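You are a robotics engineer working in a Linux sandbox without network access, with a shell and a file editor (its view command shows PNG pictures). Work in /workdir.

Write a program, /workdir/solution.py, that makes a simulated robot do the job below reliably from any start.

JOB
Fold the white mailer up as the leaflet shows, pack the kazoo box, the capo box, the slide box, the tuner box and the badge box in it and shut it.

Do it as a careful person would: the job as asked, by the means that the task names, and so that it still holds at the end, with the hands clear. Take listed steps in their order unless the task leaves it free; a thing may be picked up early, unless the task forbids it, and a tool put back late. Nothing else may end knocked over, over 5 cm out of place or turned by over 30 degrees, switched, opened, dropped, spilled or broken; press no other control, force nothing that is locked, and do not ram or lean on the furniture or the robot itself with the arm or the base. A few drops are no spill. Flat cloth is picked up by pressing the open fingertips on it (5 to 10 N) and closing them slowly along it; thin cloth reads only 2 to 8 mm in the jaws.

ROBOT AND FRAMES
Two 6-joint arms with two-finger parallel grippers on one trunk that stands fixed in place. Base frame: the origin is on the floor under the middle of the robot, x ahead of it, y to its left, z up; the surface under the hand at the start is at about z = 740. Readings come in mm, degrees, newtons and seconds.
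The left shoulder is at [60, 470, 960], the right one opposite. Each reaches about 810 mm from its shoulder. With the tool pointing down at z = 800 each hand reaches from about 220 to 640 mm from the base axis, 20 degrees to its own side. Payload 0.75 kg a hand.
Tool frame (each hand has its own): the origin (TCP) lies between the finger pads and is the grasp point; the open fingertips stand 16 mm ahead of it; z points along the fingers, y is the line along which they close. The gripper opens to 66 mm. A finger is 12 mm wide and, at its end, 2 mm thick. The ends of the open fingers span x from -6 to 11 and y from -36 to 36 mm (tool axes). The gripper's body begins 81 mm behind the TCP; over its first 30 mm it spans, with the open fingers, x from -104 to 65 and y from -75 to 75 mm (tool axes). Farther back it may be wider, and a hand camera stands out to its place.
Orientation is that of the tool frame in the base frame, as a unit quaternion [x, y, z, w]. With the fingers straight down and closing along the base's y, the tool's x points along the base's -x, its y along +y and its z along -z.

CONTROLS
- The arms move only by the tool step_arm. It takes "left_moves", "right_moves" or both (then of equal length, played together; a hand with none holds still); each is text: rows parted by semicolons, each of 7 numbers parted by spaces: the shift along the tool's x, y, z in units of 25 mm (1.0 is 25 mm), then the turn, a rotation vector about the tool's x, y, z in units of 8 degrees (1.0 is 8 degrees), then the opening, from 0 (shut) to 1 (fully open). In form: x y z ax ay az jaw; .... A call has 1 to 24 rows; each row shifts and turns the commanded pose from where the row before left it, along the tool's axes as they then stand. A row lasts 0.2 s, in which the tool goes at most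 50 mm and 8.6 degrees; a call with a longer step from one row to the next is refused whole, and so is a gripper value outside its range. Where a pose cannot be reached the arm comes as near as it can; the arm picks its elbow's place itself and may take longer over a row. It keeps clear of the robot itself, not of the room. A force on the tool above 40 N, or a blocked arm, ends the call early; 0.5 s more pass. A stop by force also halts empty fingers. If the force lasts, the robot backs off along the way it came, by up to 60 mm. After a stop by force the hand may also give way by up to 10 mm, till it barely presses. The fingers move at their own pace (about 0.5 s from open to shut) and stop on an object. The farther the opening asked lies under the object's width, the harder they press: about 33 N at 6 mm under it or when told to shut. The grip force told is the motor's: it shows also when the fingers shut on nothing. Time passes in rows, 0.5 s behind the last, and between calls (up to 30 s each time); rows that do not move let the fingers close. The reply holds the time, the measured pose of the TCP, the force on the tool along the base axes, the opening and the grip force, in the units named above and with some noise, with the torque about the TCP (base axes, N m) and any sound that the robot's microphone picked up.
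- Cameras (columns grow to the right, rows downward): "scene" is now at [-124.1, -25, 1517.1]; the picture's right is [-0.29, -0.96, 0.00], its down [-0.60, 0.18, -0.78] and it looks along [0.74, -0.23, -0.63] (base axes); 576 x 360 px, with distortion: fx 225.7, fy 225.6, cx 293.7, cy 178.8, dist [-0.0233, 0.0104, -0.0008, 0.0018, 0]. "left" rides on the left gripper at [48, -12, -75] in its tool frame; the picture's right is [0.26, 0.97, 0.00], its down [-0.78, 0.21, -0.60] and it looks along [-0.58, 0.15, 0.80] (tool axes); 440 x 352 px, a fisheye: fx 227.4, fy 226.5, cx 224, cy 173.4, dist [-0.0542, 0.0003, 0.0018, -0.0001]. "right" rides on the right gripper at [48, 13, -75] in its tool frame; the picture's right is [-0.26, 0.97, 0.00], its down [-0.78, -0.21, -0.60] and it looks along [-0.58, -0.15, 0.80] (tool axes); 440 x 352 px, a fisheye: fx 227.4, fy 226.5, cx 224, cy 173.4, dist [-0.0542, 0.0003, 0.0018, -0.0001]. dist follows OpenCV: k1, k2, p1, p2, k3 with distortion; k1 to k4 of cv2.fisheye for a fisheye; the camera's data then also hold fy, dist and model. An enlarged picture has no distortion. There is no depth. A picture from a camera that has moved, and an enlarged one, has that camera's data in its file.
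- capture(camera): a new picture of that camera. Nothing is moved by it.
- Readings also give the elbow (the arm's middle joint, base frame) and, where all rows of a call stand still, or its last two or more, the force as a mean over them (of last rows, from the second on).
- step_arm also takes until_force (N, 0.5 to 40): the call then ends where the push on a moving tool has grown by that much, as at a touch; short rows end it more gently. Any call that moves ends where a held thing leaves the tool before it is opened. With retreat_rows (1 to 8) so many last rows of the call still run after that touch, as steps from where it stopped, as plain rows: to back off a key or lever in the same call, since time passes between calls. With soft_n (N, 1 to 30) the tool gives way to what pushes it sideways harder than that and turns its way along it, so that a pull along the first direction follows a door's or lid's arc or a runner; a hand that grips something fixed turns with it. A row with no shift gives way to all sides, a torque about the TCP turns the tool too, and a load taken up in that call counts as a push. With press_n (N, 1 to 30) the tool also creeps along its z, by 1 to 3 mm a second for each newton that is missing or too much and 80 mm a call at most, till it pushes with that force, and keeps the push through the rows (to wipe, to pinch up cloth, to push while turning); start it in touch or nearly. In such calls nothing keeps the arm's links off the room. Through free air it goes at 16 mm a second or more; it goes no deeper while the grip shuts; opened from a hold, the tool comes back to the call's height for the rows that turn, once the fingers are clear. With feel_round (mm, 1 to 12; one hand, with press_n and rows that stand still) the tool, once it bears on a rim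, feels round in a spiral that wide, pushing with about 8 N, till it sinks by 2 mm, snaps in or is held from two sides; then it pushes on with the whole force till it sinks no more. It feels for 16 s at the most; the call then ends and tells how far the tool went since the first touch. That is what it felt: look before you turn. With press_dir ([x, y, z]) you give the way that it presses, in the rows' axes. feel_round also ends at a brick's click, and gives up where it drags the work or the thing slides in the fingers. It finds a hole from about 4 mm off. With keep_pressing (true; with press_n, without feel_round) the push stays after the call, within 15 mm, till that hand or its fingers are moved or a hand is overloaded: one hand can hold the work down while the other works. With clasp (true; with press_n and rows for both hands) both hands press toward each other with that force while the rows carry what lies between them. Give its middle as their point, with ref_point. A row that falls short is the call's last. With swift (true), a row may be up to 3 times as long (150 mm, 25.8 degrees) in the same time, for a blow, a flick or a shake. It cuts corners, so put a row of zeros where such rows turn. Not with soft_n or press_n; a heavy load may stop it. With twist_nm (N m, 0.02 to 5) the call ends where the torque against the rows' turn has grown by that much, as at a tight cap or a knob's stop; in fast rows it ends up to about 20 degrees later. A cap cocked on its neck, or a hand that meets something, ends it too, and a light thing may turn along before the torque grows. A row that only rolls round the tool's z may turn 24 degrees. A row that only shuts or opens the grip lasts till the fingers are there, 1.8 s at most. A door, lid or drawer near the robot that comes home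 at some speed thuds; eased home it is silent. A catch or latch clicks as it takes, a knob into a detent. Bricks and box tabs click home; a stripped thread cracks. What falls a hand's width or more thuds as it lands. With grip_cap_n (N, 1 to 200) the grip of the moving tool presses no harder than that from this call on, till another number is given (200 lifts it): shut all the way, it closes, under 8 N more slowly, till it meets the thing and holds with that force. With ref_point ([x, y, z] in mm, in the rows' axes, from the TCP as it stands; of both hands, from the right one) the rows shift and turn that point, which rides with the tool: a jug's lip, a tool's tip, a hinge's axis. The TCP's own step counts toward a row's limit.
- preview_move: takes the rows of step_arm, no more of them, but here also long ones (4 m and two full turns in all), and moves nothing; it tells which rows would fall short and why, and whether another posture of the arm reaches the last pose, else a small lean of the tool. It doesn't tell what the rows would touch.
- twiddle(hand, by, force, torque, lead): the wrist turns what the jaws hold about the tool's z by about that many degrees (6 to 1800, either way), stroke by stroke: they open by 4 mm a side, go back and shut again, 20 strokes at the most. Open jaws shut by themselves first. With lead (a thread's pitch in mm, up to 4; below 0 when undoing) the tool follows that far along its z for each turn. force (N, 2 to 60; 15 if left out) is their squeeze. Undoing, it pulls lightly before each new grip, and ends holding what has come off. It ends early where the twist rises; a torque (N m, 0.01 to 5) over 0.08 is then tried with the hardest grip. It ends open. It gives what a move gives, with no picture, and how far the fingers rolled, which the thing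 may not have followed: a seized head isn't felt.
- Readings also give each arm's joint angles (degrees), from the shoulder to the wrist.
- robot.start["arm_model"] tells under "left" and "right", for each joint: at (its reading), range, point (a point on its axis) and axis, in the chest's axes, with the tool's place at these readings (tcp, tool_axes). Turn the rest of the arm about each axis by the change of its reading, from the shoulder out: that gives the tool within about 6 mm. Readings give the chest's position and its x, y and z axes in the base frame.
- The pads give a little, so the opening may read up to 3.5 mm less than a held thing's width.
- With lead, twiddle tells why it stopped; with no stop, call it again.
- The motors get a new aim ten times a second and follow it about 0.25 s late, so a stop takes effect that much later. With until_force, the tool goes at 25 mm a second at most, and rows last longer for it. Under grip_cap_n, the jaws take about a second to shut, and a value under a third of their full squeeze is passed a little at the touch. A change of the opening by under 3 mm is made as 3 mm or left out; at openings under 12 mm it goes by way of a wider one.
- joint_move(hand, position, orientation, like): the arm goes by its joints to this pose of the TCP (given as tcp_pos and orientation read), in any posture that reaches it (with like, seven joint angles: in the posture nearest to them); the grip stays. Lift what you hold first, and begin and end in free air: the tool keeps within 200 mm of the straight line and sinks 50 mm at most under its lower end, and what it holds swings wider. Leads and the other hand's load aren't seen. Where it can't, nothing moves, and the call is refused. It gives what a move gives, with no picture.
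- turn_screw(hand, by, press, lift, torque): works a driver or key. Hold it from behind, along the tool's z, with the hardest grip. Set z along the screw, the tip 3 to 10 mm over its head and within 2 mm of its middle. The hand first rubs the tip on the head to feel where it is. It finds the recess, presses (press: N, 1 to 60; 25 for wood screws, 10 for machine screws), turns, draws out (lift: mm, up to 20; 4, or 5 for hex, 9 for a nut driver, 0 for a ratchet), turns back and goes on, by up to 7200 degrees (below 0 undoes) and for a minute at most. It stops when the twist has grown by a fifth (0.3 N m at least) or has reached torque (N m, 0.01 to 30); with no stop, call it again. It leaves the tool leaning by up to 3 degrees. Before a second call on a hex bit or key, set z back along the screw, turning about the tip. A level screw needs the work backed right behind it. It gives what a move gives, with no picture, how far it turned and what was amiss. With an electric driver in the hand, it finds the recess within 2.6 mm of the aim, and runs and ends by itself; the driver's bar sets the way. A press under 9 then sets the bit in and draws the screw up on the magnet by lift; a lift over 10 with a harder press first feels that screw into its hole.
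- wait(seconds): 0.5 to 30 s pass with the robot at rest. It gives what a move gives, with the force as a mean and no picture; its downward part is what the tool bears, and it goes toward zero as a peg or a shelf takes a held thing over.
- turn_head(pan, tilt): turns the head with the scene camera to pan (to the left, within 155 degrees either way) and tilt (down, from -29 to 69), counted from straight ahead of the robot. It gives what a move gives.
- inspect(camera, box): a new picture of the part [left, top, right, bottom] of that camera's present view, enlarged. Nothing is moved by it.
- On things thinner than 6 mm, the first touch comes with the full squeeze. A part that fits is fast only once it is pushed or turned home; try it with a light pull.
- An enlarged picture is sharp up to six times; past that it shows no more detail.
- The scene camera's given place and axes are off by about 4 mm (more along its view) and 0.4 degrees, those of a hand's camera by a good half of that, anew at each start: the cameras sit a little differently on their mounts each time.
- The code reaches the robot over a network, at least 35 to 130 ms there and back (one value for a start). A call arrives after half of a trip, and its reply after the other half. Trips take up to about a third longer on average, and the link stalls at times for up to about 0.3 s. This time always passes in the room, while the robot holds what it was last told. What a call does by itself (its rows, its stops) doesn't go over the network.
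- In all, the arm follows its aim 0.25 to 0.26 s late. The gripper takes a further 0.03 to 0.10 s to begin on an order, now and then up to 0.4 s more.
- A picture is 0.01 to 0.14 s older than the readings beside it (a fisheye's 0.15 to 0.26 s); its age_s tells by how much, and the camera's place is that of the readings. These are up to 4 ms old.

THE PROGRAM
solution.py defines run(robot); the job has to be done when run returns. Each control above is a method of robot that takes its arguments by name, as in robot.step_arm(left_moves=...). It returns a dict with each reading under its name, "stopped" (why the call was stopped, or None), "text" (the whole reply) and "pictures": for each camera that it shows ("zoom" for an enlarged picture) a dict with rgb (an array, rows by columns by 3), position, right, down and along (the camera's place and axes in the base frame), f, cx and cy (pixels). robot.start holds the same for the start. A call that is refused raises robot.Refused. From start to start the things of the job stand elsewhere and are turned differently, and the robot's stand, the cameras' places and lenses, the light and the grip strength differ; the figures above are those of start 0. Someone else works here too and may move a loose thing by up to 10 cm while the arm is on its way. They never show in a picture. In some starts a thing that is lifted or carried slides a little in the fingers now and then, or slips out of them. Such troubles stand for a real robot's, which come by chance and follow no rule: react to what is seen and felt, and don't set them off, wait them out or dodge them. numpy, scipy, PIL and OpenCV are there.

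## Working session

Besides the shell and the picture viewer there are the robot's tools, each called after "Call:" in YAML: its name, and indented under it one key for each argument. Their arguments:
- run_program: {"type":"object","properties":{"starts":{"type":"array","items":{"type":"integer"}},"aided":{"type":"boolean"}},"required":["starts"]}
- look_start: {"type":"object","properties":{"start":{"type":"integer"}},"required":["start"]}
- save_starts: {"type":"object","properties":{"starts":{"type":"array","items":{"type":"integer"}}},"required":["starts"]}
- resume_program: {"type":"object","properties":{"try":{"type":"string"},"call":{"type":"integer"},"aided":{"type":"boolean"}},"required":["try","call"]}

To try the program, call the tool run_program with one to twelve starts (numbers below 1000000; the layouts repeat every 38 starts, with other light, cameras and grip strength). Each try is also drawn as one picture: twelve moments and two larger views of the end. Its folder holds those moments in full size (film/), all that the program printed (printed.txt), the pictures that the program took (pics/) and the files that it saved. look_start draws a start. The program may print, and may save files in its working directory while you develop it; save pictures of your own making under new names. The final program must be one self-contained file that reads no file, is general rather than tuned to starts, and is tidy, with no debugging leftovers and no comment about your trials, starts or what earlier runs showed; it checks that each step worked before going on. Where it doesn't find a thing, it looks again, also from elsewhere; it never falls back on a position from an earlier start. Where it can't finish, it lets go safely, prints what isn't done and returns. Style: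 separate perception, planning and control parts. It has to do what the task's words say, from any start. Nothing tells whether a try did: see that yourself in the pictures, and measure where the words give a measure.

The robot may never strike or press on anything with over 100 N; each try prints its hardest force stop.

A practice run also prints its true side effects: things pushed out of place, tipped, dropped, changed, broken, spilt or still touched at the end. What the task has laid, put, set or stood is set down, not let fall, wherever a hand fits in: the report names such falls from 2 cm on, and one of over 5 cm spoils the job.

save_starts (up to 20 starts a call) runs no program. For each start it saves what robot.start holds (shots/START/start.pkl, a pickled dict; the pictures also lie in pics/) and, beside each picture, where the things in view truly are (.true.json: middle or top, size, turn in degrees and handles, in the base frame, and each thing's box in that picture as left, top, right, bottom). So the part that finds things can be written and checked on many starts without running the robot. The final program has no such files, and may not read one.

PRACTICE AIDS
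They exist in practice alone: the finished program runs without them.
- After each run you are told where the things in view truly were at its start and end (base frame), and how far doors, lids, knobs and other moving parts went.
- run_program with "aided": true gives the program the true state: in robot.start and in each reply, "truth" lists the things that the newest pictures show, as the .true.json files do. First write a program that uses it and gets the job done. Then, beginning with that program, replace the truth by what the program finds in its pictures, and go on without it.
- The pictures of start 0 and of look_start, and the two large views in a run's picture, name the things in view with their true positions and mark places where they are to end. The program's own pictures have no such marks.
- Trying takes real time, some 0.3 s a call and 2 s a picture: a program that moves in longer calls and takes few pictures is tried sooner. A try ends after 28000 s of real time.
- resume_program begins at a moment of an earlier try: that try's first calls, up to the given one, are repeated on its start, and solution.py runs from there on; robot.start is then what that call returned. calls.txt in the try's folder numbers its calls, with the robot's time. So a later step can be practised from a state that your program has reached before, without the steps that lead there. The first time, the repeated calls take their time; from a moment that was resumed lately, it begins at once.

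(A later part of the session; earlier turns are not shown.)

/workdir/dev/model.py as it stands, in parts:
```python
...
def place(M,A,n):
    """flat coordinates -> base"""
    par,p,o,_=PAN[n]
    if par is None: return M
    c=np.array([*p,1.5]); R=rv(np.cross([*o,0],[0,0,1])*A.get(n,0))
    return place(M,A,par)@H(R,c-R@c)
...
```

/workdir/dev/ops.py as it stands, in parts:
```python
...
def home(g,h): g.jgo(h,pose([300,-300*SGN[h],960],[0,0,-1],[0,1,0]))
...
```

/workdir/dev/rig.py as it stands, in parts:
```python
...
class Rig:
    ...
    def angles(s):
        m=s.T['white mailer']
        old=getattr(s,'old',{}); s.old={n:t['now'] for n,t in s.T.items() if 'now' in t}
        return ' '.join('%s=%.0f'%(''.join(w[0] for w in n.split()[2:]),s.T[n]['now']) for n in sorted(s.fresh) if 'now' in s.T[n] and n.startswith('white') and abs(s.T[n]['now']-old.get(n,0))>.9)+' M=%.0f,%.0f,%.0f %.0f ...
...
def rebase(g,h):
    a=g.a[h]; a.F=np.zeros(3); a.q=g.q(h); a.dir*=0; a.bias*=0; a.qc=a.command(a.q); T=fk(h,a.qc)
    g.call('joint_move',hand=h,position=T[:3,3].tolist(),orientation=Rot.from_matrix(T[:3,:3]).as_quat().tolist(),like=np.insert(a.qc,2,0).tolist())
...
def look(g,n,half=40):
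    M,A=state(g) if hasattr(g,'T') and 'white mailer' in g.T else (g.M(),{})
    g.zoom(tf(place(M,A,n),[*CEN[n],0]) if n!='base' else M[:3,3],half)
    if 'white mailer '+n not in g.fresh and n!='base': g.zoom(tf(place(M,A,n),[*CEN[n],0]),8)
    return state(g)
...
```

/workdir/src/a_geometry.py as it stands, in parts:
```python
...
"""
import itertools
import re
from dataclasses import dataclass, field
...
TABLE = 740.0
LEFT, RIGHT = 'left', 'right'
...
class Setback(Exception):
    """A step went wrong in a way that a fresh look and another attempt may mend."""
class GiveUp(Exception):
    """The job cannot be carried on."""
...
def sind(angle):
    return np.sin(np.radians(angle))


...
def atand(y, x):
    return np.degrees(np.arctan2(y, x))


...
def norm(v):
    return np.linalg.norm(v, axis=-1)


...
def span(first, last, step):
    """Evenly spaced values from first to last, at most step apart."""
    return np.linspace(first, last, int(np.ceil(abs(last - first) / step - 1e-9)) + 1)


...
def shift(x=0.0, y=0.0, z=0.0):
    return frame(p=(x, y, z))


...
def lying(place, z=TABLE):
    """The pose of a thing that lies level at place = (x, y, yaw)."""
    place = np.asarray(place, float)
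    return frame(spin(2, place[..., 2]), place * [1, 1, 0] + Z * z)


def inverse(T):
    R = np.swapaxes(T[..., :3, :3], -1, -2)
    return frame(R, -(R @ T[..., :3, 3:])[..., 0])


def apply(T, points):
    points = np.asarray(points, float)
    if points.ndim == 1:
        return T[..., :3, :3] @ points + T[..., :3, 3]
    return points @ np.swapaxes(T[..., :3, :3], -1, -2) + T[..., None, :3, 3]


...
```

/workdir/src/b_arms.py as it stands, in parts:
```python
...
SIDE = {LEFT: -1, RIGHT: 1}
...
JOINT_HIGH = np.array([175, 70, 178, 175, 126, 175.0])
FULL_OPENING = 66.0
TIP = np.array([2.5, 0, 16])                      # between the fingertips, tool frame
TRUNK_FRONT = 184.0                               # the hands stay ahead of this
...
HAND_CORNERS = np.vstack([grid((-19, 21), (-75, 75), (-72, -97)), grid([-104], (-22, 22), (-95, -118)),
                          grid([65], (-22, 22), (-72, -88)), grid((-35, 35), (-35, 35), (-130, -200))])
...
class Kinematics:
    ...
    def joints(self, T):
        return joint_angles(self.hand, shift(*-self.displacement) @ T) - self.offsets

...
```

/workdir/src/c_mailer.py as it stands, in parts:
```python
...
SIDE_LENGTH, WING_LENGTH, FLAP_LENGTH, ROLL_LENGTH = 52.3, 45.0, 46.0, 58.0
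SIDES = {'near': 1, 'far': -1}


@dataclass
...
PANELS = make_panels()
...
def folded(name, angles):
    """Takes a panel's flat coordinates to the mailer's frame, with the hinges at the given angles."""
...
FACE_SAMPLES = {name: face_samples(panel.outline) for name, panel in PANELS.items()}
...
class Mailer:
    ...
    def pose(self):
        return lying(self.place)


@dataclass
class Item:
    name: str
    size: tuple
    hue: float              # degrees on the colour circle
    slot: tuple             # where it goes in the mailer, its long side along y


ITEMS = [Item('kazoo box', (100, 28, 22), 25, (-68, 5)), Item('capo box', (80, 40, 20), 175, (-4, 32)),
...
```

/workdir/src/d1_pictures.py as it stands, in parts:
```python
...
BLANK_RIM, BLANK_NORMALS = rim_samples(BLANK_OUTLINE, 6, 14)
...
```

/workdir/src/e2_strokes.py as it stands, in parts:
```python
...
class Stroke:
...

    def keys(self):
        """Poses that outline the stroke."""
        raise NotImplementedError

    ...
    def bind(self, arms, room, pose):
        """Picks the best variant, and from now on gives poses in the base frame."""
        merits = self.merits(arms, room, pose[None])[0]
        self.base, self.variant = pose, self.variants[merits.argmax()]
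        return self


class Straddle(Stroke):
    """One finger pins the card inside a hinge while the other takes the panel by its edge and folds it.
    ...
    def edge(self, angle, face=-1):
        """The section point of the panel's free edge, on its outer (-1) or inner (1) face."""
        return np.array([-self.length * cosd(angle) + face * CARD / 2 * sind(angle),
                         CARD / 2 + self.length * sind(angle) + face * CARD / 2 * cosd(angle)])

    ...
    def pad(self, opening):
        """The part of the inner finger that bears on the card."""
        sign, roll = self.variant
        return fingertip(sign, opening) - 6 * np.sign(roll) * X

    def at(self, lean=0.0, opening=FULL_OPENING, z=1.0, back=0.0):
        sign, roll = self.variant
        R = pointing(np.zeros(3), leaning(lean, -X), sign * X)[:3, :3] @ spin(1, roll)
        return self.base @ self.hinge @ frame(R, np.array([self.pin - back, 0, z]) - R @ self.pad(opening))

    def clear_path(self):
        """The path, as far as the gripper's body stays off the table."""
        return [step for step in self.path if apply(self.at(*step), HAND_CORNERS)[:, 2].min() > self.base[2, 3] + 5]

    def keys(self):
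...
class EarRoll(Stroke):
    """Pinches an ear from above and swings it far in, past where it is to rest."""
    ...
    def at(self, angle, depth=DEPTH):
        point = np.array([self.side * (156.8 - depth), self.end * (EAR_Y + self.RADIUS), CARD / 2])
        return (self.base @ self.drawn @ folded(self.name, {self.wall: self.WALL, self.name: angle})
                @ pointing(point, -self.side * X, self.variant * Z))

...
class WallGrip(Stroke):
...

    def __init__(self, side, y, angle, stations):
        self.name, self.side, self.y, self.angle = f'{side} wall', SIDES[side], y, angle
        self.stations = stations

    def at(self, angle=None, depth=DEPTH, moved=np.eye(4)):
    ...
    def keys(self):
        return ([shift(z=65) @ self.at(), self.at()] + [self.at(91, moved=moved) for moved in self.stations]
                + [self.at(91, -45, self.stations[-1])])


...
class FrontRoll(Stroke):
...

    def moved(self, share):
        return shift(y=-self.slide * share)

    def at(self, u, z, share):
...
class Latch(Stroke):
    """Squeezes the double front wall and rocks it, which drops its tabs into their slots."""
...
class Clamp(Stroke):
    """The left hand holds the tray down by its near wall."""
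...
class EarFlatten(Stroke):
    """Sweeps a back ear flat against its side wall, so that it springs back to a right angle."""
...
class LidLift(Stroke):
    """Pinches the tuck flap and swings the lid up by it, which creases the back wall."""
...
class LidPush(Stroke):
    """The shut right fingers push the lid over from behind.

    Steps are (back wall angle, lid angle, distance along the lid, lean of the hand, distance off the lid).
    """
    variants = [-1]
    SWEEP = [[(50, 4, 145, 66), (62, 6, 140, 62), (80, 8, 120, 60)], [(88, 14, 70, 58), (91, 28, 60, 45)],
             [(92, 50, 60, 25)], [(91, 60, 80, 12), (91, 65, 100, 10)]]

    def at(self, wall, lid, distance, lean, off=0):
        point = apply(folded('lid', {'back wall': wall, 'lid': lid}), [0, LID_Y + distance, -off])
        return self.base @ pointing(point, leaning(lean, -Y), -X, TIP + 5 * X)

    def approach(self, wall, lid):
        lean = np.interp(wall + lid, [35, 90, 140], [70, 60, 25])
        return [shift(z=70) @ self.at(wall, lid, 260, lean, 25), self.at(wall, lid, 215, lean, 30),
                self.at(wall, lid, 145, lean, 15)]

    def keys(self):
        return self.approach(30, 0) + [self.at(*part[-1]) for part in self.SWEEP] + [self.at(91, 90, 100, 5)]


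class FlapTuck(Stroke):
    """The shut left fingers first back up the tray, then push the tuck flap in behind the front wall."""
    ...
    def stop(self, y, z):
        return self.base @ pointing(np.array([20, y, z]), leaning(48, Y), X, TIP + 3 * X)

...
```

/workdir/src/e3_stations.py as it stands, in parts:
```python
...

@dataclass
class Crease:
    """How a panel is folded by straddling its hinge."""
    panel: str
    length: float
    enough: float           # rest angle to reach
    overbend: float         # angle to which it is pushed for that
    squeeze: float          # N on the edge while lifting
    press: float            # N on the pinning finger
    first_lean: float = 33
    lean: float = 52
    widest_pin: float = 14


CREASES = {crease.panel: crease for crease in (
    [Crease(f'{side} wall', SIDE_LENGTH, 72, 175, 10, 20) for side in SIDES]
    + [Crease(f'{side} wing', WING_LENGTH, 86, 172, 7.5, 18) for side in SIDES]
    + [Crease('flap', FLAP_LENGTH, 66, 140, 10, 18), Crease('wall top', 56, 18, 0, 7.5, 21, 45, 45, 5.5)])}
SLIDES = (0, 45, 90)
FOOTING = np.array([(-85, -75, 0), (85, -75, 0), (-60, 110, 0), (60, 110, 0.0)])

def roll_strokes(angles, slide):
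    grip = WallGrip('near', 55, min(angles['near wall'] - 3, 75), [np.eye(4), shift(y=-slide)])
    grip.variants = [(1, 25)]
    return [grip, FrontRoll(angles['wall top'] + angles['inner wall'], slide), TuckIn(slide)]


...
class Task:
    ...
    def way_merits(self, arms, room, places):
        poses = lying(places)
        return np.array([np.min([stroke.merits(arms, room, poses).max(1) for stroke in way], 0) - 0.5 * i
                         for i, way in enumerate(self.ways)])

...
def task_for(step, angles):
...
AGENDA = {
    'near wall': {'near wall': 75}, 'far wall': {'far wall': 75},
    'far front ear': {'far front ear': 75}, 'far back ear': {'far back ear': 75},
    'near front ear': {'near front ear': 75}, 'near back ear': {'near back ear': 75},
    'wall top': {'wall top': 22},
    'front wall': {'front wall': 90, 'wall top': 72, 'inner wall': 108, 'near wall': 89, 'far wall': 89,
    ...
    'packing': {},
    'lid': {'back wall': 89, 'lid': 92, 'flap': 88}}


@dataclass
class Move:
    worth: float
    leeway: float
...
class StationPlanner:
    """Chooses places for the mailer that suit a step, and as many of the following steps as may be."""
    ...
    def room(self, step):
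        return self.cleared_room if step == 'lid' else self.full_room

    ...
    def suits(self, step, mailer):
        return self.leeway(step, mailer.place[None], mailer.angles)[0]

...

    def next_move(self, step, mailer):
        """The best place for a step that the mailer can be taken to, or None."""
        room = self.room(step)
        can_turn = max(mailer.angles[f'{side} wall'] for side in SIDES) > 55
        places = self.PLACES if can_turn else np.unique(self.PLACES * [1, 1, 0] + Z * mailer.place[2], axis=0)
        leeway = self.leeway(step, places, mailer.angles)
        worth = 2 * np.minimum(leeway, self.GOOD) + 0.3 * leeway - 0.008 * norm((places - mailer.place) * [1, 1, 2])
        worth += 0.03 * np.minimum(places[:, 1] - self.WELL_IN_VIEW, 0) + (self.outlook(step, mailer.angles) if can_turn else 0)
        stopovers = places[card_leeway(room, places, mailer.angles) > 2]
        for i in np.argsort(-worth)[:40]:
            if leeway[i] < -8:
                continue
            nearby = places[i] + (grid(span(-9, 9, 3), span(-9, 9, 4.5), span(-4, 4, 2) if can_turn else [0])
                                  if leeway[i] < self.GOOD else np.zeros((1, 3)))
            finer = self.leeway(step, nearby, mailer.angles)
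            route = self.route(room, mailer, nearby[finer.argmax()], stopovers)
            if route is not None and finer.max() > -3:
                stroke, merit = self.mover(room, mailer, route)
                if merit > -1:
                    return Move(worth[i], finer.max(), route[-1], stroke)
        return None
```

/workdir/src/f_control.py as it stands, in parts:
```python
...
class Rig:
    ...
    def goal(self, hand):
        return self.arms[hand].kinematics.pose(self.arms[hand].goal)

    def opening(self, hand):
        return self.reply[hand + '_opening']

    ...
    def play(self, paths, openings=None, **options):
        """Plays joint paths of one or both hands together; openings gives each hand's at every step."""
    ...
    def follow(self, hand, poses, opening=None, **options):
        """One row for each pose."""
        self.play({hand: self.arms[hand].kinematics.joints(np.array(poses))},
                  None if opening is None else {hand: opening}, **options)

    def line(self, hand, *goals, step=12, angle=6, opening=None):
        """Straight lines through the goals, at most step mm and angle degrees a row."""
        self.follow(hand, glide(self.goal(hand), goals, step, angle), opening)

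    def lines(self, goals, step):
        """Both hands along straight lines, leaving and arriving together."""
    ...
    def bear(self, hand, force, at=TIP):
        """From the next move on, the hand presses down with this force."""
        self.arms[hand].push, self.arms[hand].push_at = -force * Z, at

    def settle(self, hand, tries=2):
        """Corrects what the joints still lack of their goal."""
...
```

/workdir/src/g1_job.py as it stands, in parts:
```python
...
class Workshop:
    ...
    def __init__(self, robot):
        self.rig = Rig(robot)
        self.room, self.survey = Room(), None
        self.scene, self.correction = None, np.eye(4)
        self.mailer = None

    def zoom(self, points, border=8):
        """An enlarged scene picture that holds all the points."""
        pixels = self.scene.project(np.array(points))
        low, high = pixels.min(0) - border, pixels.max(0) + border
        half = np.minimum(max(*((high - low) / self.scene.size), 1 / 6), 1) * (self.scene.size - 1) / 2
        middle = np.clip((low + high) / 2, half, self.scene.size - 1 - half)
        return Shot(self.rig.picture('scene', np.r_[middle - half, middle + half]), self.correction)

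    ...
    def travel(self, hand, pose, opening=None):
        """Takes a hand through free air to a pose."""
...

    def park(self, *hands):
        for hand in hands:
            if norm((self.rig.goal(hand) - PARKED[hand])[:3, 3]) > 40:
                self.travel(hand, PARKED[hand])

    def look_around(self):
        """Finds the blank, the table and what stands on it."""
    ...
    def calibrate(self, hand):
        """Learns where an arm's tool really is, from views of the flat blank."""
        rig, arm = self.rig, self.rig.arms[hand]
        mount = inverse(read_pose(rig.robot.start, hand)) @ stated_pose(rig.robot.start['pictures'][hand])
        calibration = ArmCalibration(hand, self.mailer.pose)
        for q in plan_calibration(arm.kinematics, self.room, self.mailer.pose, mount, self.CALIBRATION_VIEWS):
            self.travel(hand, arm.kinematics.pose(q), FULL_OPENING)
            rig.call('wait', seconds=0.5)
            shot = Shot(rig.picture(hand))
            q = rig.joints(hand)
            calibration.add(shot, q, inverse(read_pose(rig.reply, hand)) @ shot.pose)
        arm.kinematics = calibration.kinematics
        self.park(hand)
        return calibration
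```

```bash
cd /workdir; for r in 042 043 044 045 046; do echo "== $r"; sed -n '/^def run(/,$p' runs/${r}_start24/solution.py | cut -c1-330; cut -c1-200 runs/${r}_start24/printed.txt | tail -12; done
```

```text
== 042
def run(robot):
    g=Rig(robot); g.load('/workdir/runs/041_start24/state_1.pkl'); L='left'; R=h='right'
    M,A=look(g,'base'); drag(g,h,441-M[0,3],-178-M[1,3],N=12)
    g.save('0')
    W=roll2(g)
    def leave(): g.a[L].F*=0; g.line(L,W(15,72),W(-60,120),v=10)
    V=tuckin(g,leave)
    g.save('2')
    g.grip(R,.9); rep(g,R,'open','front wall')
SAVED off t 611.6 call 402
   land jaw 66 0 F -2 -3 7 iw=25 lfe=90 ls=89 rs=89 wt=92 M=438,-194,741 -161 [33.3 51.  39.6]
   left off jaw 66 0 F -0 -2 4 iw=24 lfe=90 wt=94 M=437,-191,741 -161 [33.  50.4 37.5]
   tuck jaw 55 0 F -11 -7 4 iw=22 M=436,-188,741 -161 [30.6 50.5 37.4]
   tuck jaw 44 0 F -11 -8 5 iw=25 wt=97 M=436,-185,741 -161 [25.7 51.7 33.9]
STOP stopped in row 4 (right hand): the held thing left the tool; the commanded pose is now the measured 
   tuck jaw 29 5 F 6 5 3 iw=43 M=436,-187,741 -161 [16.4 52.7 30.5]
   tuck jaw 22 6 F -10 -12 4 iw=53 M=439,-189,741 -162 [13.3 55.7 31.3]
   tuck jaw 16 33 F -3 -4 6 iw=64 M=439,-190,741 -162 [ 9.1 55.8 31.4]
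   shut jaw 16 33 F -3 -4 5  M=439,-190,741 -162 [ 9.  55.8 31.4]
SAVED 2 t 635.0 call 423
   open jaw 59 0 F -2 -3 3 fw=87 iw=47 ls=89 rs=89 wt=83 M=439,-190,741 -162
== 043
def run(robot):
    g=Rig(robot); F=g.load('/workdir/runs/042_start24/state_off.pkl')['F']; L='left'; R=h='right'
    W=lambda u,z:F@pose([u,-72,z],[sd(33),0,-cd(33)],[0,1,0])
    def leave(): g.a[L].F*=0; g.line(L,W(15,72),W(-60,120),v=10)
    V=tuckin(g,leave)
    g.save('2')
    g.grip(R,.5); rep(g,R,'open','front wall'); g.line(R,V(20,100,0,33)); rep(g,R,'off','front wall'); g.save('3')
   land jaw 66 0 F -9 -7 5 fw=88 iw=25 lbe=75 lfe=93 ls=90 rbe=68 rfe=90 rs=89 wt=91 M=438,-194,741 -161 [43.4 50.7 36. ]
   left off jaw 66 0 F -8 -7 4 fw=87 lfe=89 ls=89 wt=93 M=438,-194,741 -161 [43.1 51.1 34.7]
   tuck jaw 53 0 F -9 -6 6 iw=28 wt=97 M=438,-188,741 -161 [35.3 52.4 28.4]
   tuck jaw 36 1 F -10 -9 8 iw=45 M=438,-190,741 -161 [23.4 52.9 23.5]
   tuck jaw 21 7 F -12 -10 10 iw=64 wt=96 M=439,-193,741 -161 [14.2 53.3 22.4]
   tuck jaw 13 21 F -12 -12 12 iw=97 ls=88 rs=88 wt=74 M=440,-193,741 -161 [ 8.5 54.9 23.4]
   shut jaw 13 20 F -13 -12 13  M=440,-193,741 -161 [ 8.3 55.1 23.4]
SAVED 2 t 632.8 call 421
   open jaw 33 0 F -4 -5 2 fw=88 iw=80 M=439,-189,741 -161
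   off jaw 33 2 F -3 -2 -6 bw=2 iw=72 wt=72 M=436,-182,805 -160 tilt 13
SAVED 3 t 635.8 call 425
== 044
def run(robot):
    g=Rig(robot); g.load('/workdir/runs/043_start24/state_2.pkl'); L='left'; R=h='right'
    M,A=look(g,'front wall'); F=hinge(M,{},'front wall',0); T=g.goal(R); a=g.a[R]
    say=lambda t:rep(g,R,t,'front wall',g.tip(R,F))
    V=lambda u,z:H(T[:3,:3],tf(F,[u,50,z])-T[:3,:3]@TIP)
    g.line(R,V(12,12),jaw=30/66); g.grip(R,30/66); say('open')
    a.F=np.array([0,0,-8.]); a.Fp=TIP; g.line(R,V(12,2),v=2); say('down')
    a.F*=0; g.line(R,V(10,6),v=2); say('up')
    g.grip(R,0,6,grip_cap_n=200); say('shut')
    g.save('2')
    g.grip(R,.5); say('open')
   open jaw 30 1 F 10 10 -2 fw=88 iw=78 lbe=75 ls=88 rbe=68 rfe=89 rs=88 wt=73 M=442,-193,741 -161 [10.1 53.4 18.9]
   down jaw 30 1 F 2 2 4 iw=80 wt=78 M=442,-194,741 -161 [11.4 50.9  4.1]
   up jaw 30 2 F -2 -3 -5  M=440,-194,744 -161 tilt 1 [11.2 49.3  8. ]
   shut jaw 8 31 F 8 6 -5 fw=90 iw=108 wt=72 M=445,-201,747 -161 tilt 1 [ 9.5 51.2 11.7]
SAVED 2 t 640.7 call 432
   open jaw 33 0 F 0 -0 -4 wt=70 M=444,-199,741 -161 [ 8.9 51.4 12.4]
== 045
def run(robot):
    g=Rig(robot); g.load('/workdir/runs/044_start24/state_2.pkl'); L='left'; R=h='right'
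    M,A=look(g,'front wall'); F=hinge(M,{},'front wall',0); T=g.goal(R); a=g.a[R]
    say=lambda t:rep(g,R,t,'front wall',g.tip(R,F))
    g.grip(R,.5); g.line(R,H(None,[0,0,90])@T); g.save('0')
    M,A=look(g,'front wall'); F=hinge(M,{},'front wall',0)
    W=lambda z:F@pose([4,0,z],[0,0,-1],[0,1,0])
    g.jgo(R,W(85),jaw=.3); g.line(R,W(64),v=6); g.settle(R); g.line(R,W(56),v=3); a.Fp=TIP
    for N in (6,12,18,24):
        a.F=np.array([0,0,-N*1.]); r=g.grip(R,.3,3); say(N)
    print(r['text'][-500:])
    a.F*=0; g.line(R,W(120)); say('off'); g.save('1')
right_mean force: [3.09, 3.52, 24.87]
right_ft_torque: [0.23, -0.04, -0.04]
right_opening: 19.7
right_finger_force: 0.0
right_joint angles: [43.9, 37.4, 0.0, 82.3, 2.6, 58.4, 114.4]
right_elbow: [225.0, -311.0, 1162.0]
right joints allow a turn about the tool's z of: [60.0, -290.0]
chest position: [-0.1, 0.2, 960.0]
chest axes: [[1.0, 0.0, 0.0002], [0.0, 1.0, -0.0002], [-0.0002, 0.0002, 1.0]]
head pan, tilt: [7.4, 42.2]
   off jaw 20 0 F -1 -2 -5  M=442,-202,741 -161 [  3.4  -0.9 119.5]
SAVED 1 t 658.9 call 452
== 046
def run(robot):
    g=Rig(robot); g.load('/workdir/runs/045_start24/state_1.pkl'); L='left'; R=h='right'; a=g.a[R]
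    g.line(L,H(None,[-30,150,60])@g.goal(L))
    def peek():
        M,A=look(g,'front wall'); F=hinge(M,{},'front wall',0)
        T=F@pose([45,-58,60],[-sd(15),0,-cd(15)],[0,1,0]); T=T if tf(inv(F)@T,[50,0,0])[0]>60 else F@pose([45,-58,60],[-sd(15),0,-cd(15)],[0,-1,0])
        g.jgo(R,H(None,[0,0,50])@T,jaw=1.); g.line(R,T); handzoom(g,R,tf(inv(g.now(R))@F,[8,-58,6]),50); g.line(R,H(None,[0,0,50])@T); return F
    F=peek()
    say=lambda t:rep(g,R,t,'front wall',g.tip(R,F))
    def W(z,p,d=9,o=o0): return F@pose([3.4,0,z],[-sd(p),0,-cd(p)],[o,0,0])
    g.jgo(R,W(100,0),jaw=.5); g.line(R,W(65,0)); g.settle(R); g.line(R,W(9,0),v=6); g.settle(R); g.grip(R,0,6); say('shut')
    for p in (5,10,15): g.line(R,W(9,p),w=2); say(p)
    g.grip(R,.6); say('open'); g.line(R,W(100,0)); peek(); g.save('0')
o0=-1
   shut jaw 8 32 F -7 -7 2 fw=90 iw=112 lbe=75 ls=88 rbe=68 rfe=90 rs=88 wt=68 M=443,-205,742 -161 [3.4 0.6 9.1]
   5 jaw 8 33 F 9 8 -1 bw=1 iw=107 wt=73 M=443,-203,743 -161 tilt 1 [ 1.5  0.5 12.5]
   10 jaw 10 33 F 9 8 4 bw=2 iw=103 wt=78 M=443,-204,746 -161 tilt 2 [ 1.5  1.7 16.4]
  SOUND 689.9 ['heard: click, click'] ['heard']
   15 jaw 12 33 F 9 7 6 bw=4 iw=100 wt=80 M=444,-203,747 -161 tilt 4 [ 0.5  2.3 20.2]
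   open jaw 39 0 F -0 1 -1 bw=-0 fw=90 M=443,-203,742 -161 [ 0.9  2.5 19.4]
SAVED 0 t 700.4 call 482
```

```bash
cd /workdir; cat dev/model.py | grep -n "CEN" ; cat > src/g2_folding.py <<'E'
# ======================================================================================================
# The job: folding and closing the mailer
# ======================================================================================================

class Folding(Workshop):
    """The steps that work on the card. Each ends with a look, and raises Setback if it achieved nothing."""

    def bound(self, stroke):
        return stroke.bind(self.kinematics(), self.room, self.mailer.pose)

    def confirm(self, name, at_least):
        self.look()
        if self.mailer.bend(name) < at_least:
            raise Setback(f'the {name} stands at {self.mailer.bend(name):.0f} degrees only')

    # ---- moving the whole mailer

    def move_mailer(self, move):
        self.park(LEFT)
        (self.drag if isinstance(move.stroke, Drag) else self.carry)(move.stroke)
        self.expect(place=move.place, slack=25)
        self.look()

    def drag(self, stroke):
        rig, first, last = self.rig, stroke.stations[0], stroke.stations[-1]
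        self.reach(RIGHT, stroke.at(first, 80), 0)
        rig.line(RIGHT, stroke.at(first, 10))
        rig.settle(RIGHT)
        rig.line(RIGHT, stroke.at(first, 1), step=4)
        rig.bear(RIGHT, 9)
        rig.grip(RIGHT, 0, rows=2)
        rig.line(RIGHT, *[stroke.at(moved, 1) for moved in stroke.stations], step=6)
        rig.bear(RIGHT, 0)
        rig.line(RIGHT, stroke.at(last, 80))

    def take_wall(self, stroke, opening):
        self.reach(RIGHT, shift(z=65) @ stroke.at(), opening)
        self.rig.line(RIGHT, shift(z=30) @ stroke.at())
        self.rig.settle(RIGHT)
        self.rig.line(RIGHT, stroke.at(), step=8)
        self.rig.grip(RIGHT, 0, FULL_SQUEEZE, rows=6)

    def carry(self, stroke):
        rig = self.rig
        self.take_wall(stroke, 44)
        rig.line(RIGHT, *[stroke.at(moved=moved) for moved in stroke.stations], angle=3)
        rig.settle(RIGHT)
        rig.grip(RIGHT, 36)
        rig.line(RIGHT, shift(z=65) @ stroke.at(moved=stroke.stations[-1]))

    # ---- side walls, wings, tuck flap and the top of the front wall

    def fold(self, name):
        """One stroke of the straddling fingers, which leaves the panel some degrees higher."""
        rig, crease, angle = self.rig, CREASES[name], self.mailer.bend(name)
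        self.park(LEFT)
        stroke = self.bound(Straddle(crease, angle))
        path = self.land(stroke, crease)
        rig.bear(RIGHT, crease.press, stroke.pad(FULL_OPENING))
        if not stroke.flat:
            rig.grip(RIGHT, FULL_OPENING, rows=2)
        if stroke.lifting:
            rig.grip(RIGHT, 45, crease.squeeze, rows=3 if crease.squeeze > 8 else 7)
        rig.follow(RIGHT, [stroke.at(*step) for step in path], path[:, 1] - (12 if stroke.lifting else 1),
                   grip_cap_n=crease.squeeze if stroke.lifting else 30)
        rig.bear(RIGHT, 0.7 * crease.press, stroke.pad(FULL_OPENING))
        path = stroke.way_back(path, rig.opening(RIGHT))
        rig.follow(RIGHT, [stroke.at(*step) for step in path], path[:, 1])
        rig.bear(RIGHT, 0)
        rig.line(RIGHT, stroke.at(5, z=6, back=2), stroke.at(5, z=100, back=4), opening=FULL_OPENING)
        self.expect({name: self.mailer.angles[name] + crease.gain(angle)})
        self.confirm(name, min(angle + 2, crease.enough))

    def land(self, stroke, crease):
        """Sets the fingers down astride the panel. Returns the path that suits the way they stand."""
        rig, path = self.rig, stroke.clear_path()
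        lean, back = stroke.LANDING_LEAN if stroke.flat else 0, 0 if stroke.lifting else 10
        self.reach(RIGHT, stroke.at(lean, z=95, back=back), FULL_OPENING)
        rig.line(RIGHT, stroke.at(lean, z=stroke.edge(stroke.angle)[1] + (18 if stroke.flat else 12), back=back))
        rig.settle(RIGHT)
        if stroke.flat:
            return np.vstack([[-2, path[0, 1]], [-1, path[0, 1]], path]) + [self.level(stroke, crease) + 2.6, 0]
        if not stroke.lifting:
            rig.line(RIGHT, stroke.at(z=9, back=back), stroke.at(z=9), step=5)
        rig.line(RIGHT, stroke.at(), step=4)
        return path

    def level(self, stroke, crease):
        """Rocks the hand on its outer finger till the torque tells that the inner one bears too."""
        rig, torques = self.rig, []
        axis = (stroke.base @ stroke.hinge)[:3, 1]
        leans = span(stroke.LANDING_LEAN, 1.5, 0.5)
        poses = [stroke.at(lean, z=-2 - FULL_OPENING * sind(lean)) for lean in leans]
        rig.line(RIGHT, poses[0], step=4)
        rig.bear(RIGHT, 0.8 * crease.press)
        rig.grip(RIGHT, FULL_OPENING, rows=2)
        for lean, pose in zip(leans, poses):
            rig.follow(RIGHT, [pose])
            torques.append(axis @ rig.reply['right_ft_torque'])
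            drop = max(torques) - torques[-1]
            if lean >= -4.5 and (drop > 0.7 or drop > 0.35 and torques[-2] - torques[-1] < 0.08):
                break
        return lean

    # ---- ears

    def fold_ear(self, name):
        rig = self.rig
        self.park(LEFT)
        stroke = self.bound(EarRoll(*name.split()[:2], self.mailer.angles))
        rest = rest_angle(stroke.OVERBEND)
        self.reach(RIGHT, stroke.at(stroke.angle, -55), 30)
        rig.line(RIGHT, stroke.at(stroke.angle, -14))
        rig.settle(RIGHT)
        rig.line(RIGHT, stroke.at(stroke.angle), step=8)
        rig.grip(RIGHT, 0, 15, rows=5)
        rig.follow(RIGHT, [stroke.at(a) for a in np.r_[span(stroke.angle, stroke.OVERBEND, 4), span(stroke.OVERBEND, rest, 6)]])
        rig.grip(RIGHT, 24)
        rig.line(RIGHT, stroke.at(rest, -55), step=10)
        self.expect({name: rest - 6})
        self.confirm(name, EAR_FOLDED)

    # ---- the double front wall

    def roll_front_wall(self):
        rig = self.rig
        task = task_for('front wall', self.mailer.angles)
        way = task.ways[task.way_merits(self.kinematics(), self.room, self.mailer.place[None]).argmax()]
        grip, roll, tuck = (self.bound(stroke) for stroke in way)
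        self.travel(LEFT, roll.at(*roll.approach[0]), 0)
        self.take_wall(grip, 53)
        rig.bear(RIGHT, 8)
        rig.grip(RIGHT, 0, rows=2)
        rig.line(LEFT, *[roll.at(*step) for step in roll.approach[1:]])
        rig.settle(LEFT)
        steps = roll.fine_steps(roll.approach[-1:] + roll.lift)
        rig.follow_both({LEFT: [roll.at(*step) for step in steps], RIGHT: [grip.at(moved=roll.moved(step[2])) for step in steps]})
        slid = roll.moved(1)
        self.expect({'front wall': 70}, place_of(grip.base @ slid), 10)
        self.confirm('front wall', 30)
        rig.follow(RIGHT, [grip.at(angle, moved=slid) for angle in np.linspace(grip.angle, 92, 8)])
        rig.line(LEFT, *[roll.at(*step) for step in roll.erect], step=5)
        rig.bear(LEFT, 5)
        rig.line(LEFT, *[roll.at(*step) for step in roll.turn_in], step=5)
        rig.bear(RIGHT, 0)
        rig.grip(RIGHT, 46)
        rig.line(RIGHT, grip.at(92, -70, slid))
        self.expect({**AGENDA['front wall'], 'wall top': 92, 'inner wall': 25}, slack=10)
        self.confirm('front wall', 75)
        tuck.rebase(self.mailer.pose)
        self.tuck_in(tuck, [roll.at(*step) for step in roll.leave])

    def tuck_in(self, stroke, way_out=()):
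        """Takes the inner wall over from the left hand, which then leaves, and draws it home."""
        rig = self.rig
        self.travel(RIGHT, stroke.at(*stroke.HOVER[0]), FULL_OPENING)
        rig.line(RIGHT, stroke.at(*stroke.HOVER[1]), step=10)
        rig.settle(RIGHT)
        rig.line(RIGHT, *[stroke.at(*step) for step in stroke.LAND], step=4)
        if way_out:
            rig.bear(LEFT, 0)
            rig.line(LEFT, *way_out, step=10)
        steps = np.vstack([np.linspace(a, b, 5)[1:] for a, b in zip(stroke.DRAW, stroke.DRAW[1:])])
        rig.follow(RIGHT, [stroke.at(*step) for step in steps], steps[:, 3], grip_cap_n=FULL_SQUEEZE)
        rig.grip(RIGHT, 0, rows=4)
        rig.line(RIGHT, stroke.astride(12, 12), opening=30)
        rig.grip(RIGHT, 30)
        rig.bear(RIGHT, 8)
        rig.line(RIGHT, stroke.astride(12, 2), step=2)
        rig.bear(RIGHT, 0)
        rig.line(RIGHT, stroke.astride(10, 6), step=2)
        rig.grip(RIGHT, 0, rows=6)
        rig.grip(RIGHT, 44)
        rig.line(RIGHT, stroke.astride(14, 100))
        self.park(LEFT)
        self.expect(AGENDA['front wall'], slack=10)
        self.confirm('front wall', 80)

    def latch(self):
        rig = self.rig
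        self.park(LEFT)
        stroke = self.bound(Latch())
        self.reach(RIGHT, stroke.at(100), 44)
        rig.line(RIGHT, stroke.at(65))
        rig.settle(RIGHT)
        rig.line(RIGHT, stroke.at(9), step=6)
        rig.grip(RIGHT, 0, FULL_SQUEEZE, rows=6)
        for lean in (5, 10, 15, 20):
            if rig.clicks < TABS:
                rig.line(RIGHT, stroke.at(9, lean), angle=2)
        rig.grip(RIGHT, 44)
        rig.line(RIGHT, stroke.at(12), stroke.at(100))
        self.expect(AGENDA['latch'], slack=8)
        self.look()
        if rig.clicks < TABS:
            raise Setback('the tabs of the front wall did not click')

    # ---- back wall and lid

    def raise_back_wall(self):
        """With the tray held down, sets the back ears square and creases the back wall against them."""
        rig = self.rig
        clamp = self.bound(Clamp())
        self.park(RIGHT)
        self.reach(LEFT, clamp.at(-70, 30), 34)
        rig.line(LEFT, clamp.at(-12, 10))
        rig.settle(LEFT)
        rig.line(LEFT, clamp.at(20), step=6)
        rig.grip(LEFT, 0, FULL_SQUEEZE, rows=5)
        rig.bear(LEFT, 12)
        rig.grip(LEFT, 0, rows=2)
        self.expect(slack=5)
        self.look()
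        for side in SIDES:
            if self.mailer.angles[f'{side} back ear'] < EAR_SQUARE:
                self.flatten_ear(side)
        self.lift_lid()
        rig.bear(LEFT, 0)
        rig.grip(LEFT, 22)
        rig.line(LEFT, clamp.at(-25, 35), clamp.at(-40, 120))
        self.park(LEFT, RIGHT)
        self.expect(slack=5)
        self.confirm('back wall', BACK_WALL_CREASED)

    def flatten_ear(self, side):
        rig = self.rig
        stroke = self.bound(EarFlatten(side, self.mailer.angles[f'{side} back ear']))
        self.travel(RIGHT, stroke.at(stroke.angle - 16, 70), 0)
        rig.line(RIGHT, stroke.at(stroke.angle - 16), step=10)
        rig.settle(RIGHT)
        rig.follow(RIGHT, [stroke.at(a) for a in np.r_[span(stroke.angle - 10, stroke.OVERBEND, 8), span(stroke.OVERBEND, 85, 12)]]
                   + [stroke.at(85, up) for up in (10, 25, 45, 70)])
        self.expect({stroke.name: 90})

    def lift_lid(self):
        rig = self.rig
        stroke = self.bound(LidLift(self.mailer.angles))
        self.travel(RIGHT, stroke.at(stroke.start, -55), 34)
        rig.line(RIGHT, stroke.at(stroke.start, -12), step=10)
        rig.settle(RIGHT)
        rig.line(RIGHT, stroke.at(stroke.start), step=8)
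        rig.grip(RIGHT, 0, 15, rows=5)
        for first, last in ((stroke.start, 45), (45, 80), (80, stroke.TOP)):
            rig.follow(RIGHT, [stroke.at(angle) for angle in span(first, last, 2.5)])
            rig.settle(RIGHT, 1)
        rig.follow(RIGHT, [stroke.at(angle) for angle in span(stroke.TOP, stroke.RELEASE, 3)])
        rig.grip(RIGHT, 27)
        rig.line(RIGHT, stroke.at(stroke.RELEASE, -50), step=10)
        self.expect({'back wall': 30, 'lid': 0, 'flap': stroke.flap - 4})

    def close_lid(self):
        rig = self.rig
        push, tuck = self.bound(LidPush()), self.bound(FlapTuck())
        wall, lid = self.mailer.angles['back wall'], self.mailer.angles['lid']
        self.travel(LEFT, tuck.stop(-150, 110), 0)
        self.reach(RIGHT, push.approach(wall, lid)[0], 0)
        rig.line(LEFT, tuck.stop(-108, 30), step=10)
        rig.settle(LEFT)
        rig.line(LEFT, tuck.stop(-95, 30), step=4)
        rig.line(RIGHT, *push.approach(wall, lid)[1:])
        rig.settle(RIGHT)
        for part in push.sweep_from(wall + lid):
            rig.line(RIGHT, *[push.at(*step) for step in part], step=8, angle=4)
            rig.settle(RIGHT, 1)
        self.expect({'back wall': 89, 'lid': 65}, slack=6)
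        self.confirm('lid', 45)
        self.tuck_flap(push, tuck)

    def tuck_flap(self, push, tuck):
        rig = self.rig
        rig.line(LEFT, tuck.stop(-150, 50), tuck.at(65, 220, 30), step=10)
        rig.settle(LEFT)
        for distance, below in ((178, 30), (163, 29)):
            rig.line(LEFT, tuck.at(65, distance, below), step=4)
            rig.settle(LEFT, 1)
        for lid, distance, below in ((75, 165, 24), (81, 169, 17)):
            rig.lines({RIGHT: push.at(91, lid, 100, 10), LEFT: tuck.at(lid, distance, below)}, 2.5)
        rig.line(LEFT, tuck.stop(-140, 100), step=10)
        rig.line(RIGHT, push.at(91, 90, 100, 5), push.at(91, 90, 100, 5, -8), push.at(91, 90, 100, 5, 10), step=3)
        rig.line(RIGHT, push.at(91, 90, 100, 5, 80))
        self.park(LEFT, RIGHT)
        self.expect(AGENDA['lid'], slack=6)
        self.confirm('lid', LID_SHUT)
E
cat > src/g4_run.py <<'E'
# ======================================================================================================
# The job: what comes next, and what to do when it goes wrong
# ======================================================================================================

class Job(Folding):
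    """Works through the agenda, always going by what the pictures show to be done."""
    MOST_SETBACKS, MOST_ROUNDS = 6, 160

    def __init__(self, robot):
        super().__init__(robot)
        self.planner, self.finished = None, set()

    def is_done(self, step):
        bend, rolled = self.mailer.bend, self.mailer.bend('front wall') > 80
        if step in ('front wall', 'latch'):
            return self.rig.clicks >= TABS or step == 'front wall' and rolled
        if step == 'packing':
            return True
        if step == 'lid':
            return bend('lid') >= LID_SHUT
        if step == 'back wall':
            return bend(step) >= BACK_WALL_CREASED
        if step in LID_PARTS and bend('back wall') > 10 or step not in LID_PARTS and rolled:
            return True
        enough = CREASES[step].enough if step in CREASES else EAR_FOLDED
        return bend(step) >= enough - 9 * (step in self.finished)

    def open_steps(self):
        steps = [step for step in AGENDA if not self.is_done(step)]
        self.finished = set(AGENDA) - set(steps)
        return steps

    def take_step(self, steps):
        """Does the next step, or brings the mailer to a place where it can be done."""
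        choices = [step for step in steps if STAGE.get(step, step) == STAGE.get(steps[0], steps[0])]
        self.room = self.planner.room(steps[0])
        step, move = self.planner.choose(choices, self.mailer)
        if move:
            self.move_mailer(move)
        elif step in CREASES:
            self.fold(step)
        elif step.endswith('ear'):
            self.fold_ear(step)
        else:
            {'front wall': self.roll_front_wall, 'latch': self.latch, 'back wall': self.raise_back_wall,
             'lid': self.close_lid}[step]()

    def carry_out(self):
        self.prepare()
        self.planner = StationPlanner(self.kinematics(), self.survey)
        setbacks = dict.fromkeys(AGENDA, 0)
        for _ in range(self.MOST_ROUNDS):
            steps = self.open_steps()
            if not steps:
                return
            try:
                self.take_step(steps)
            except Setback as setback:
                print(f'{steps[0]}: {setback}')
                setbacks[steps[0]] += 1
                if setbacks[steps[0]] > self.MOST_SETBACKS:
                    raise GiveUp(f'{steps[0]} keeps failing') from setback
                self.let_go()
                self.expect(slack=15, vague=True)
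                self.look()
        raise GiveUp('too many attempts')


def run(robot):
    job = Job(robot)
    try:
        job.carry_out()
        print('The mailer is folded, packed and shut.')
    except (GiveUp, Setback) as reason:
        print(f'Stopping: {reason}. Not done: {", ".join(step for step in AGENDA if step not in job.finished)}.')
    job.let_go()
E
python3 - <<'E'
def sub(p,*pairs):
    s=open(p).read()
    for a,b in zip(pairs[::2],pairs[1::2]):
        assert s.count(a)==1,(p,a,s.count(a)); s=s.replace(a,b)
    open(p,'w').write(s)
open('tools/ed.py','w').write('''def sub(p,*pairs):
    p='/workdir/src/'+p; s=open(p).read()
    for a,b in zip(pairs[::2],pairs[1::2]):
        assert s.count(a)==1,(p,a,s.count(a)); s=s.replace(a,b)
    open(p,'w').write(s)
def between(p,a,b,new):
    """replaces from the start of a up to (not including) b; b=None: to the end"""
    p='/workdir/src/'+p; s=open(p).read(); assert s.count(a)==1,(p,a,s.count(a)); i=s.index(a); j=len(s) if b is None else s.index(b,i+1)
    open(p,'w').write(s[:i]+new+s[j:])
''')
import sys; sys.path.insert(0,'tools')
from ed import *
sub('a_geometry.py','''def inverse(T):''','''def place_of(pose):
    return np.array([*pose[:2, 3], atand(pose[1, 0], pose[0, 0]) % 360])


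def inverse(T):''')
sub('b_arms.py','FULL_OPENING = 66.0\n','FULL_OPENING, FULL_SQUEEZE = 66.0, 200\n')
sub('c_mailer.py','''        return lying(self.place)
''','''        return lying(self.place)

    def bend(self, name):
        """A hinge's angle; the two hinges that flank the narrow top of the front wall count as one."""
        return self.angles[name] + (self.angles['inner wall'] if name == 'wall top' else 0)


def rest_angle(overbend):
    """The angle to which a hinge springs back."""
    return 0.56 * (overbend - 14)
''',"SIDES = {'near': 1, 'far': -1}\n","SIDES = {'near': 1, 'far': -1}\nTABS = 2\n")
sub('e2_strokes.py','''        return [step for step in self.path if apply(self.at(*step), HAND_CORNERS)[:, 2].min() > self.base[2, 3] + 5]
''','''        return np.array([step for step in self.path if apply(self.at(*step), HAND_CORNERS)[:, 2].min() > self.base[2, 3] + 5])

    def way_back(self, path, opening):
        """From the end of the path, where the fingers stand this far apart, to the open hand nearly upright."""
        lean = path[-1, 0]
        if self.lifting:
            steps = [(lean, d) for d in np.arange(min(opening, 65), FULL_OPENING, 3)]
            steps += [(a, FULL_OPENING) for a in np.arange(lean, 5, -5)]
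        else:
            steps = [(lean, opening)] + [(a, d) for a, d in path[::-2] if d > opening]
        return np.array([(min(a, 45 + d / 8), d) for a, d in steps + [(steps[-1][0], FULL_OPENING)]])
''','''    def __init__(self, side, y, angle, stations):
        self.name, self.side, self.y, self.angle = f'{side} wall', SIDES[side], y, angle
        self.stations = stations
''','''    def __init__(self, side, y, angle, stations, last_angle=None):
        self.name, self.side, self.y, self.angle = f'{side} wall', SIDES[side], y, angle
        self.stations, self.last_angle = stations, last_angle or angle
''','''        return ([shift(z=65) @ self.at(), self.at()] + [self.at(91, moved=moved) for moved in self.stations]
                + [self.at(91, -45, self.stations[-1])])''','''        last = self.at(self.last_angle, moved=self.stations[-1])
        return [shift(z=65) @ self.at(), *(self.at(moved=moved) for moved in self.stations), last, shift(z=65) @ last]''',
'''    def moved(self, share):
        return shift(y=-self.slide * share)
''','''    def fine_steps(self, steps):
        return np.vstack([np.linspace(a, b, int(norm(np.subtract(a, b) * [1, 1, self.slide]) / 5) + 2)[1:]
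                          for a, b in zip(steps, steps[1:])])

    def moved(self, share):
        return shift(y=-self.slide * share)
''','''    def keys(self):
        return [self.at(*step) for step in self.HOVER + self.DRAW[::2]] + [self.at(25, 100, 0, 44)]
''','''    def rebase(self, pose):
        self.base, self.moved = pose, np.eye(4)

    def astride(self, u, z):
        return self.at(u, z, 0, -1)

    def keys(self):
        return [self.at(*step) for step in self.HOVER + self.DRAW[::2]] + [self.astride(14, 100)]
''','''    def approach(self, wall, lid):''','''    def sweep_from(self, slope):
        parts = [[step for step in part if step[0] + step[1] > slope] for part in self.SWEEP[:-1]]
        return [part for part in parts if part] + self.SWEEP[-1:]

    def approach(self, wall, lid):''',"SWEEP = [[(50, 4, 145, 66),","SWEEP = [[(35, 2, 145, 70), (50, 4, 145, 66),")
sub('e3_stations.py',"[np.eye(4), shift(y=-slide)])","[np.eye(4), shift(y=-slide)], 92)",'''    widest_pin: float = 14
''','''    widest_pin: float = 14

    def gain(self, angle):
        """By how much a stroke raises the rest angle."""
        return np.interp(angle, [0, 20, 45, self.enough + 5], [13, 16, 20, 2])
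''',"SLIDES = (0, 45, 90)\n","EAR_FOLDED, EAR_SQUARE, BACK_WALL_CREASED, LID_SHUT = 60, 86, 18, 86\nSLIDES = (0, 45, 90)\n",
'''    'lid': {'back wall': 89, 'lid': 92, 'flap': 88}}
''','''    'lid': {'back wall': 89, 'lid': 92, 'flap': 88}}
LID_PARTS = ('far wing', 'near wing', 'flap')
# Steps of one stage may be taken in any order.
STAGE = {step: stage for step in AGENDA for stage in ('near wall', 'far wall', 'ear', 'wing') if step.endswith(stage)}
STAGE['far wall'] = 'near wall'
''','''    def next_move(self, step, mailer):''','''    def choose(self, steps, mailer):
        """One of the steps, and the move that has to come before it, if any."""
        leeways = {step: self.suits(step, mailer) for step in steps}
        for step in sorted(steps, key=lambda step: mailer.angles.get(step, 0) < 5):
            if leeways[step] >= self.ENOUGH:
                return step, None
        moves = {step: move for step in steps for move in [self.next_move(step, mailer)] if move}
        step = max(steps, key=leeways.get)
        if leeways[step] > -3 and all(move.leeway < leeways[step] + 2 for move in moves.values()):
            return step, None
        if not moves:
            raise Setback(f'there is no room to work on the {step}')
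        return max(moves.items(), key=lambda pair: pair[1].worth)

    def next_move(self, step, mailer):''')
sub('f_control.py','''    def line(self, hand,''','''    def follow_both(self, poses):
        self.play({hand: self.arms[hand].kinematics.joints(np.array(poses[hand])) for hand in poses})

    def line(self, hand,''')
sub('g1_job.py','''        self.mailer = None

''','''        self.mailer, self.doubt = None, Doubt()

    def kinematics(self):
        return {hand: arm.kinematics for hand, arm in self.rig.arms.items()}

''','''    def park(self, *hands):''','''    def reach(self, hand, pose, opening):
        """Travels to a pose over the mailer, and after a long way makes sure that it still lies there."""
        distance, before = norm((self.rig.goal(hand) - pose)[:3, 3]), self.mailer.pose
        self.travel(hand, pose, opening)
        if distance > 80:
            self.look()
            if norm(apply(self.mailer.pose, BLANK_RIM) - apply(before, BLANK_RIM)).mean() > 4:
                raise Setback('the mailer has been moved')

    def let_go(self):
        """Opens the hands, draws them out of whatever they are in, and parks them."""
        rig = self.rig
        for hand, arm in rig.arms.items():
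            pose = rig.goal(hand)
            if apply(pose, TIP)[2] < TABLE + 75:
                rig.bear(hand, 0)
                with contextlib.suppress(Setback):
                    rig.grip(hand, min(arm.opening + 35, FULL_OPENING) if rig.reply[hand + '_finger_force'] > 3 else arm.opening)
                    rig.line(hand, shift(z=25) @ pose @ shift(z=-60), step=8)
        for hand in SIDE:
            with contextlib.suppress(Setback):
                self.park(hand)

    def park(self, *hands):''','''        self.park(hand)
        return calibration
''','''        self.park(hand)
        return calibration

    def prepare(self):
        self.look_around()
        for hand in (RIGHT, LEFT):
            self.calibrate(hand)
        self.look()

    def expect(self, angles=None, place=None, slack=12, vague=False):
        """Notes what an action should have done to the mailer, for the next look to check."""
        self.doubt.note(self.mailer, angles or {}, slack, vague)
        self.mailer = Mailer(self.mailer.place if place is None else place, {**self.mailer.angles, **(angles or {})})

    def mailer_shots(self):
        parts = ([name for name in PANELS if name not in (*LID_PARTS, 'lid', 'back wall')], [*LID_PARTS, 'lid', 'back wall'])
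        return [self.zoom(np.vstack([apply(self.mailer.pose @ folded(name, self.mailer.angles), FACE_SAMPLES[name])
                                     for name in names]), 4) for names in parts]
''')
sub('a_geometry.py','import itertools\n','import contextlib\nimport itertools\n')
open('src/d2_tracking.py','w').write('''@dataclass
class Doubt:
    """How far the mailer may be from what is expected of it."""
    slack: float = 2.0
    former: dict = field(default_factory=dict)      # angles of worked hinges before the action
    vague: bool = False

    def note(self, mailer, angles, slack, vague):
        self.slack, self.vague = max(self.slack, slack), self.vague or vague
        self.former = {**{name: mailer.angles[name] for name in angles}, **self.former}
''')
E
```

```text
(no output)
```

```bash
cd /workdir; grep -n "^CEN" -A3 dev/*.py | cut -c1-700; sed -n 141,146p dev/rig.py
```

```text
dev/rig.py:144:CEN={n:(np.min(v[3],0)+np.max(v[3],0))/2 for n,v in PAN.items() if n!='base'}
dev/rig.py-145-def rebase(g,h):
dev/rig.py-146-    a=g.a[h]; a.F=np.zeros(3); a.q=g.q(h); a.dir*=0; a.bias*=0; a.qc=a.command(a.q); T=fk(h,a.qc)
dev/rig.py-147-    g.call('joint_move',hand=h,position=T[:3,3].tolist(),orientation=Rot.from_matrix(T[:3,:3]).as_quat().tolist(),like=np.insert(a.qc,2,0).tolist())
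        y=np.degrees(np.arctan2((p[:,0]*q[:,1]-p[:,1]*q[:,0]).sum(),(p*q).sum())); y0=g.T['white mailer']['yaw']
        M[:3,:3]=rz(y0+np.clip(wrap(y-y0),-.5,.5))
    return M,A
CEN={n:(np.min(v[3],0)+np.max(v[3],0))/2 for n,v in PAN.items() if n!='base'}
def rebase(g,h):
    a=g.a[h]; a.F=np.zeros(3); a.q=g.q(h); a.dir*=0; a.bias*=0; a.qc=a.command(a.q); T=fk(h,a.qc)
```

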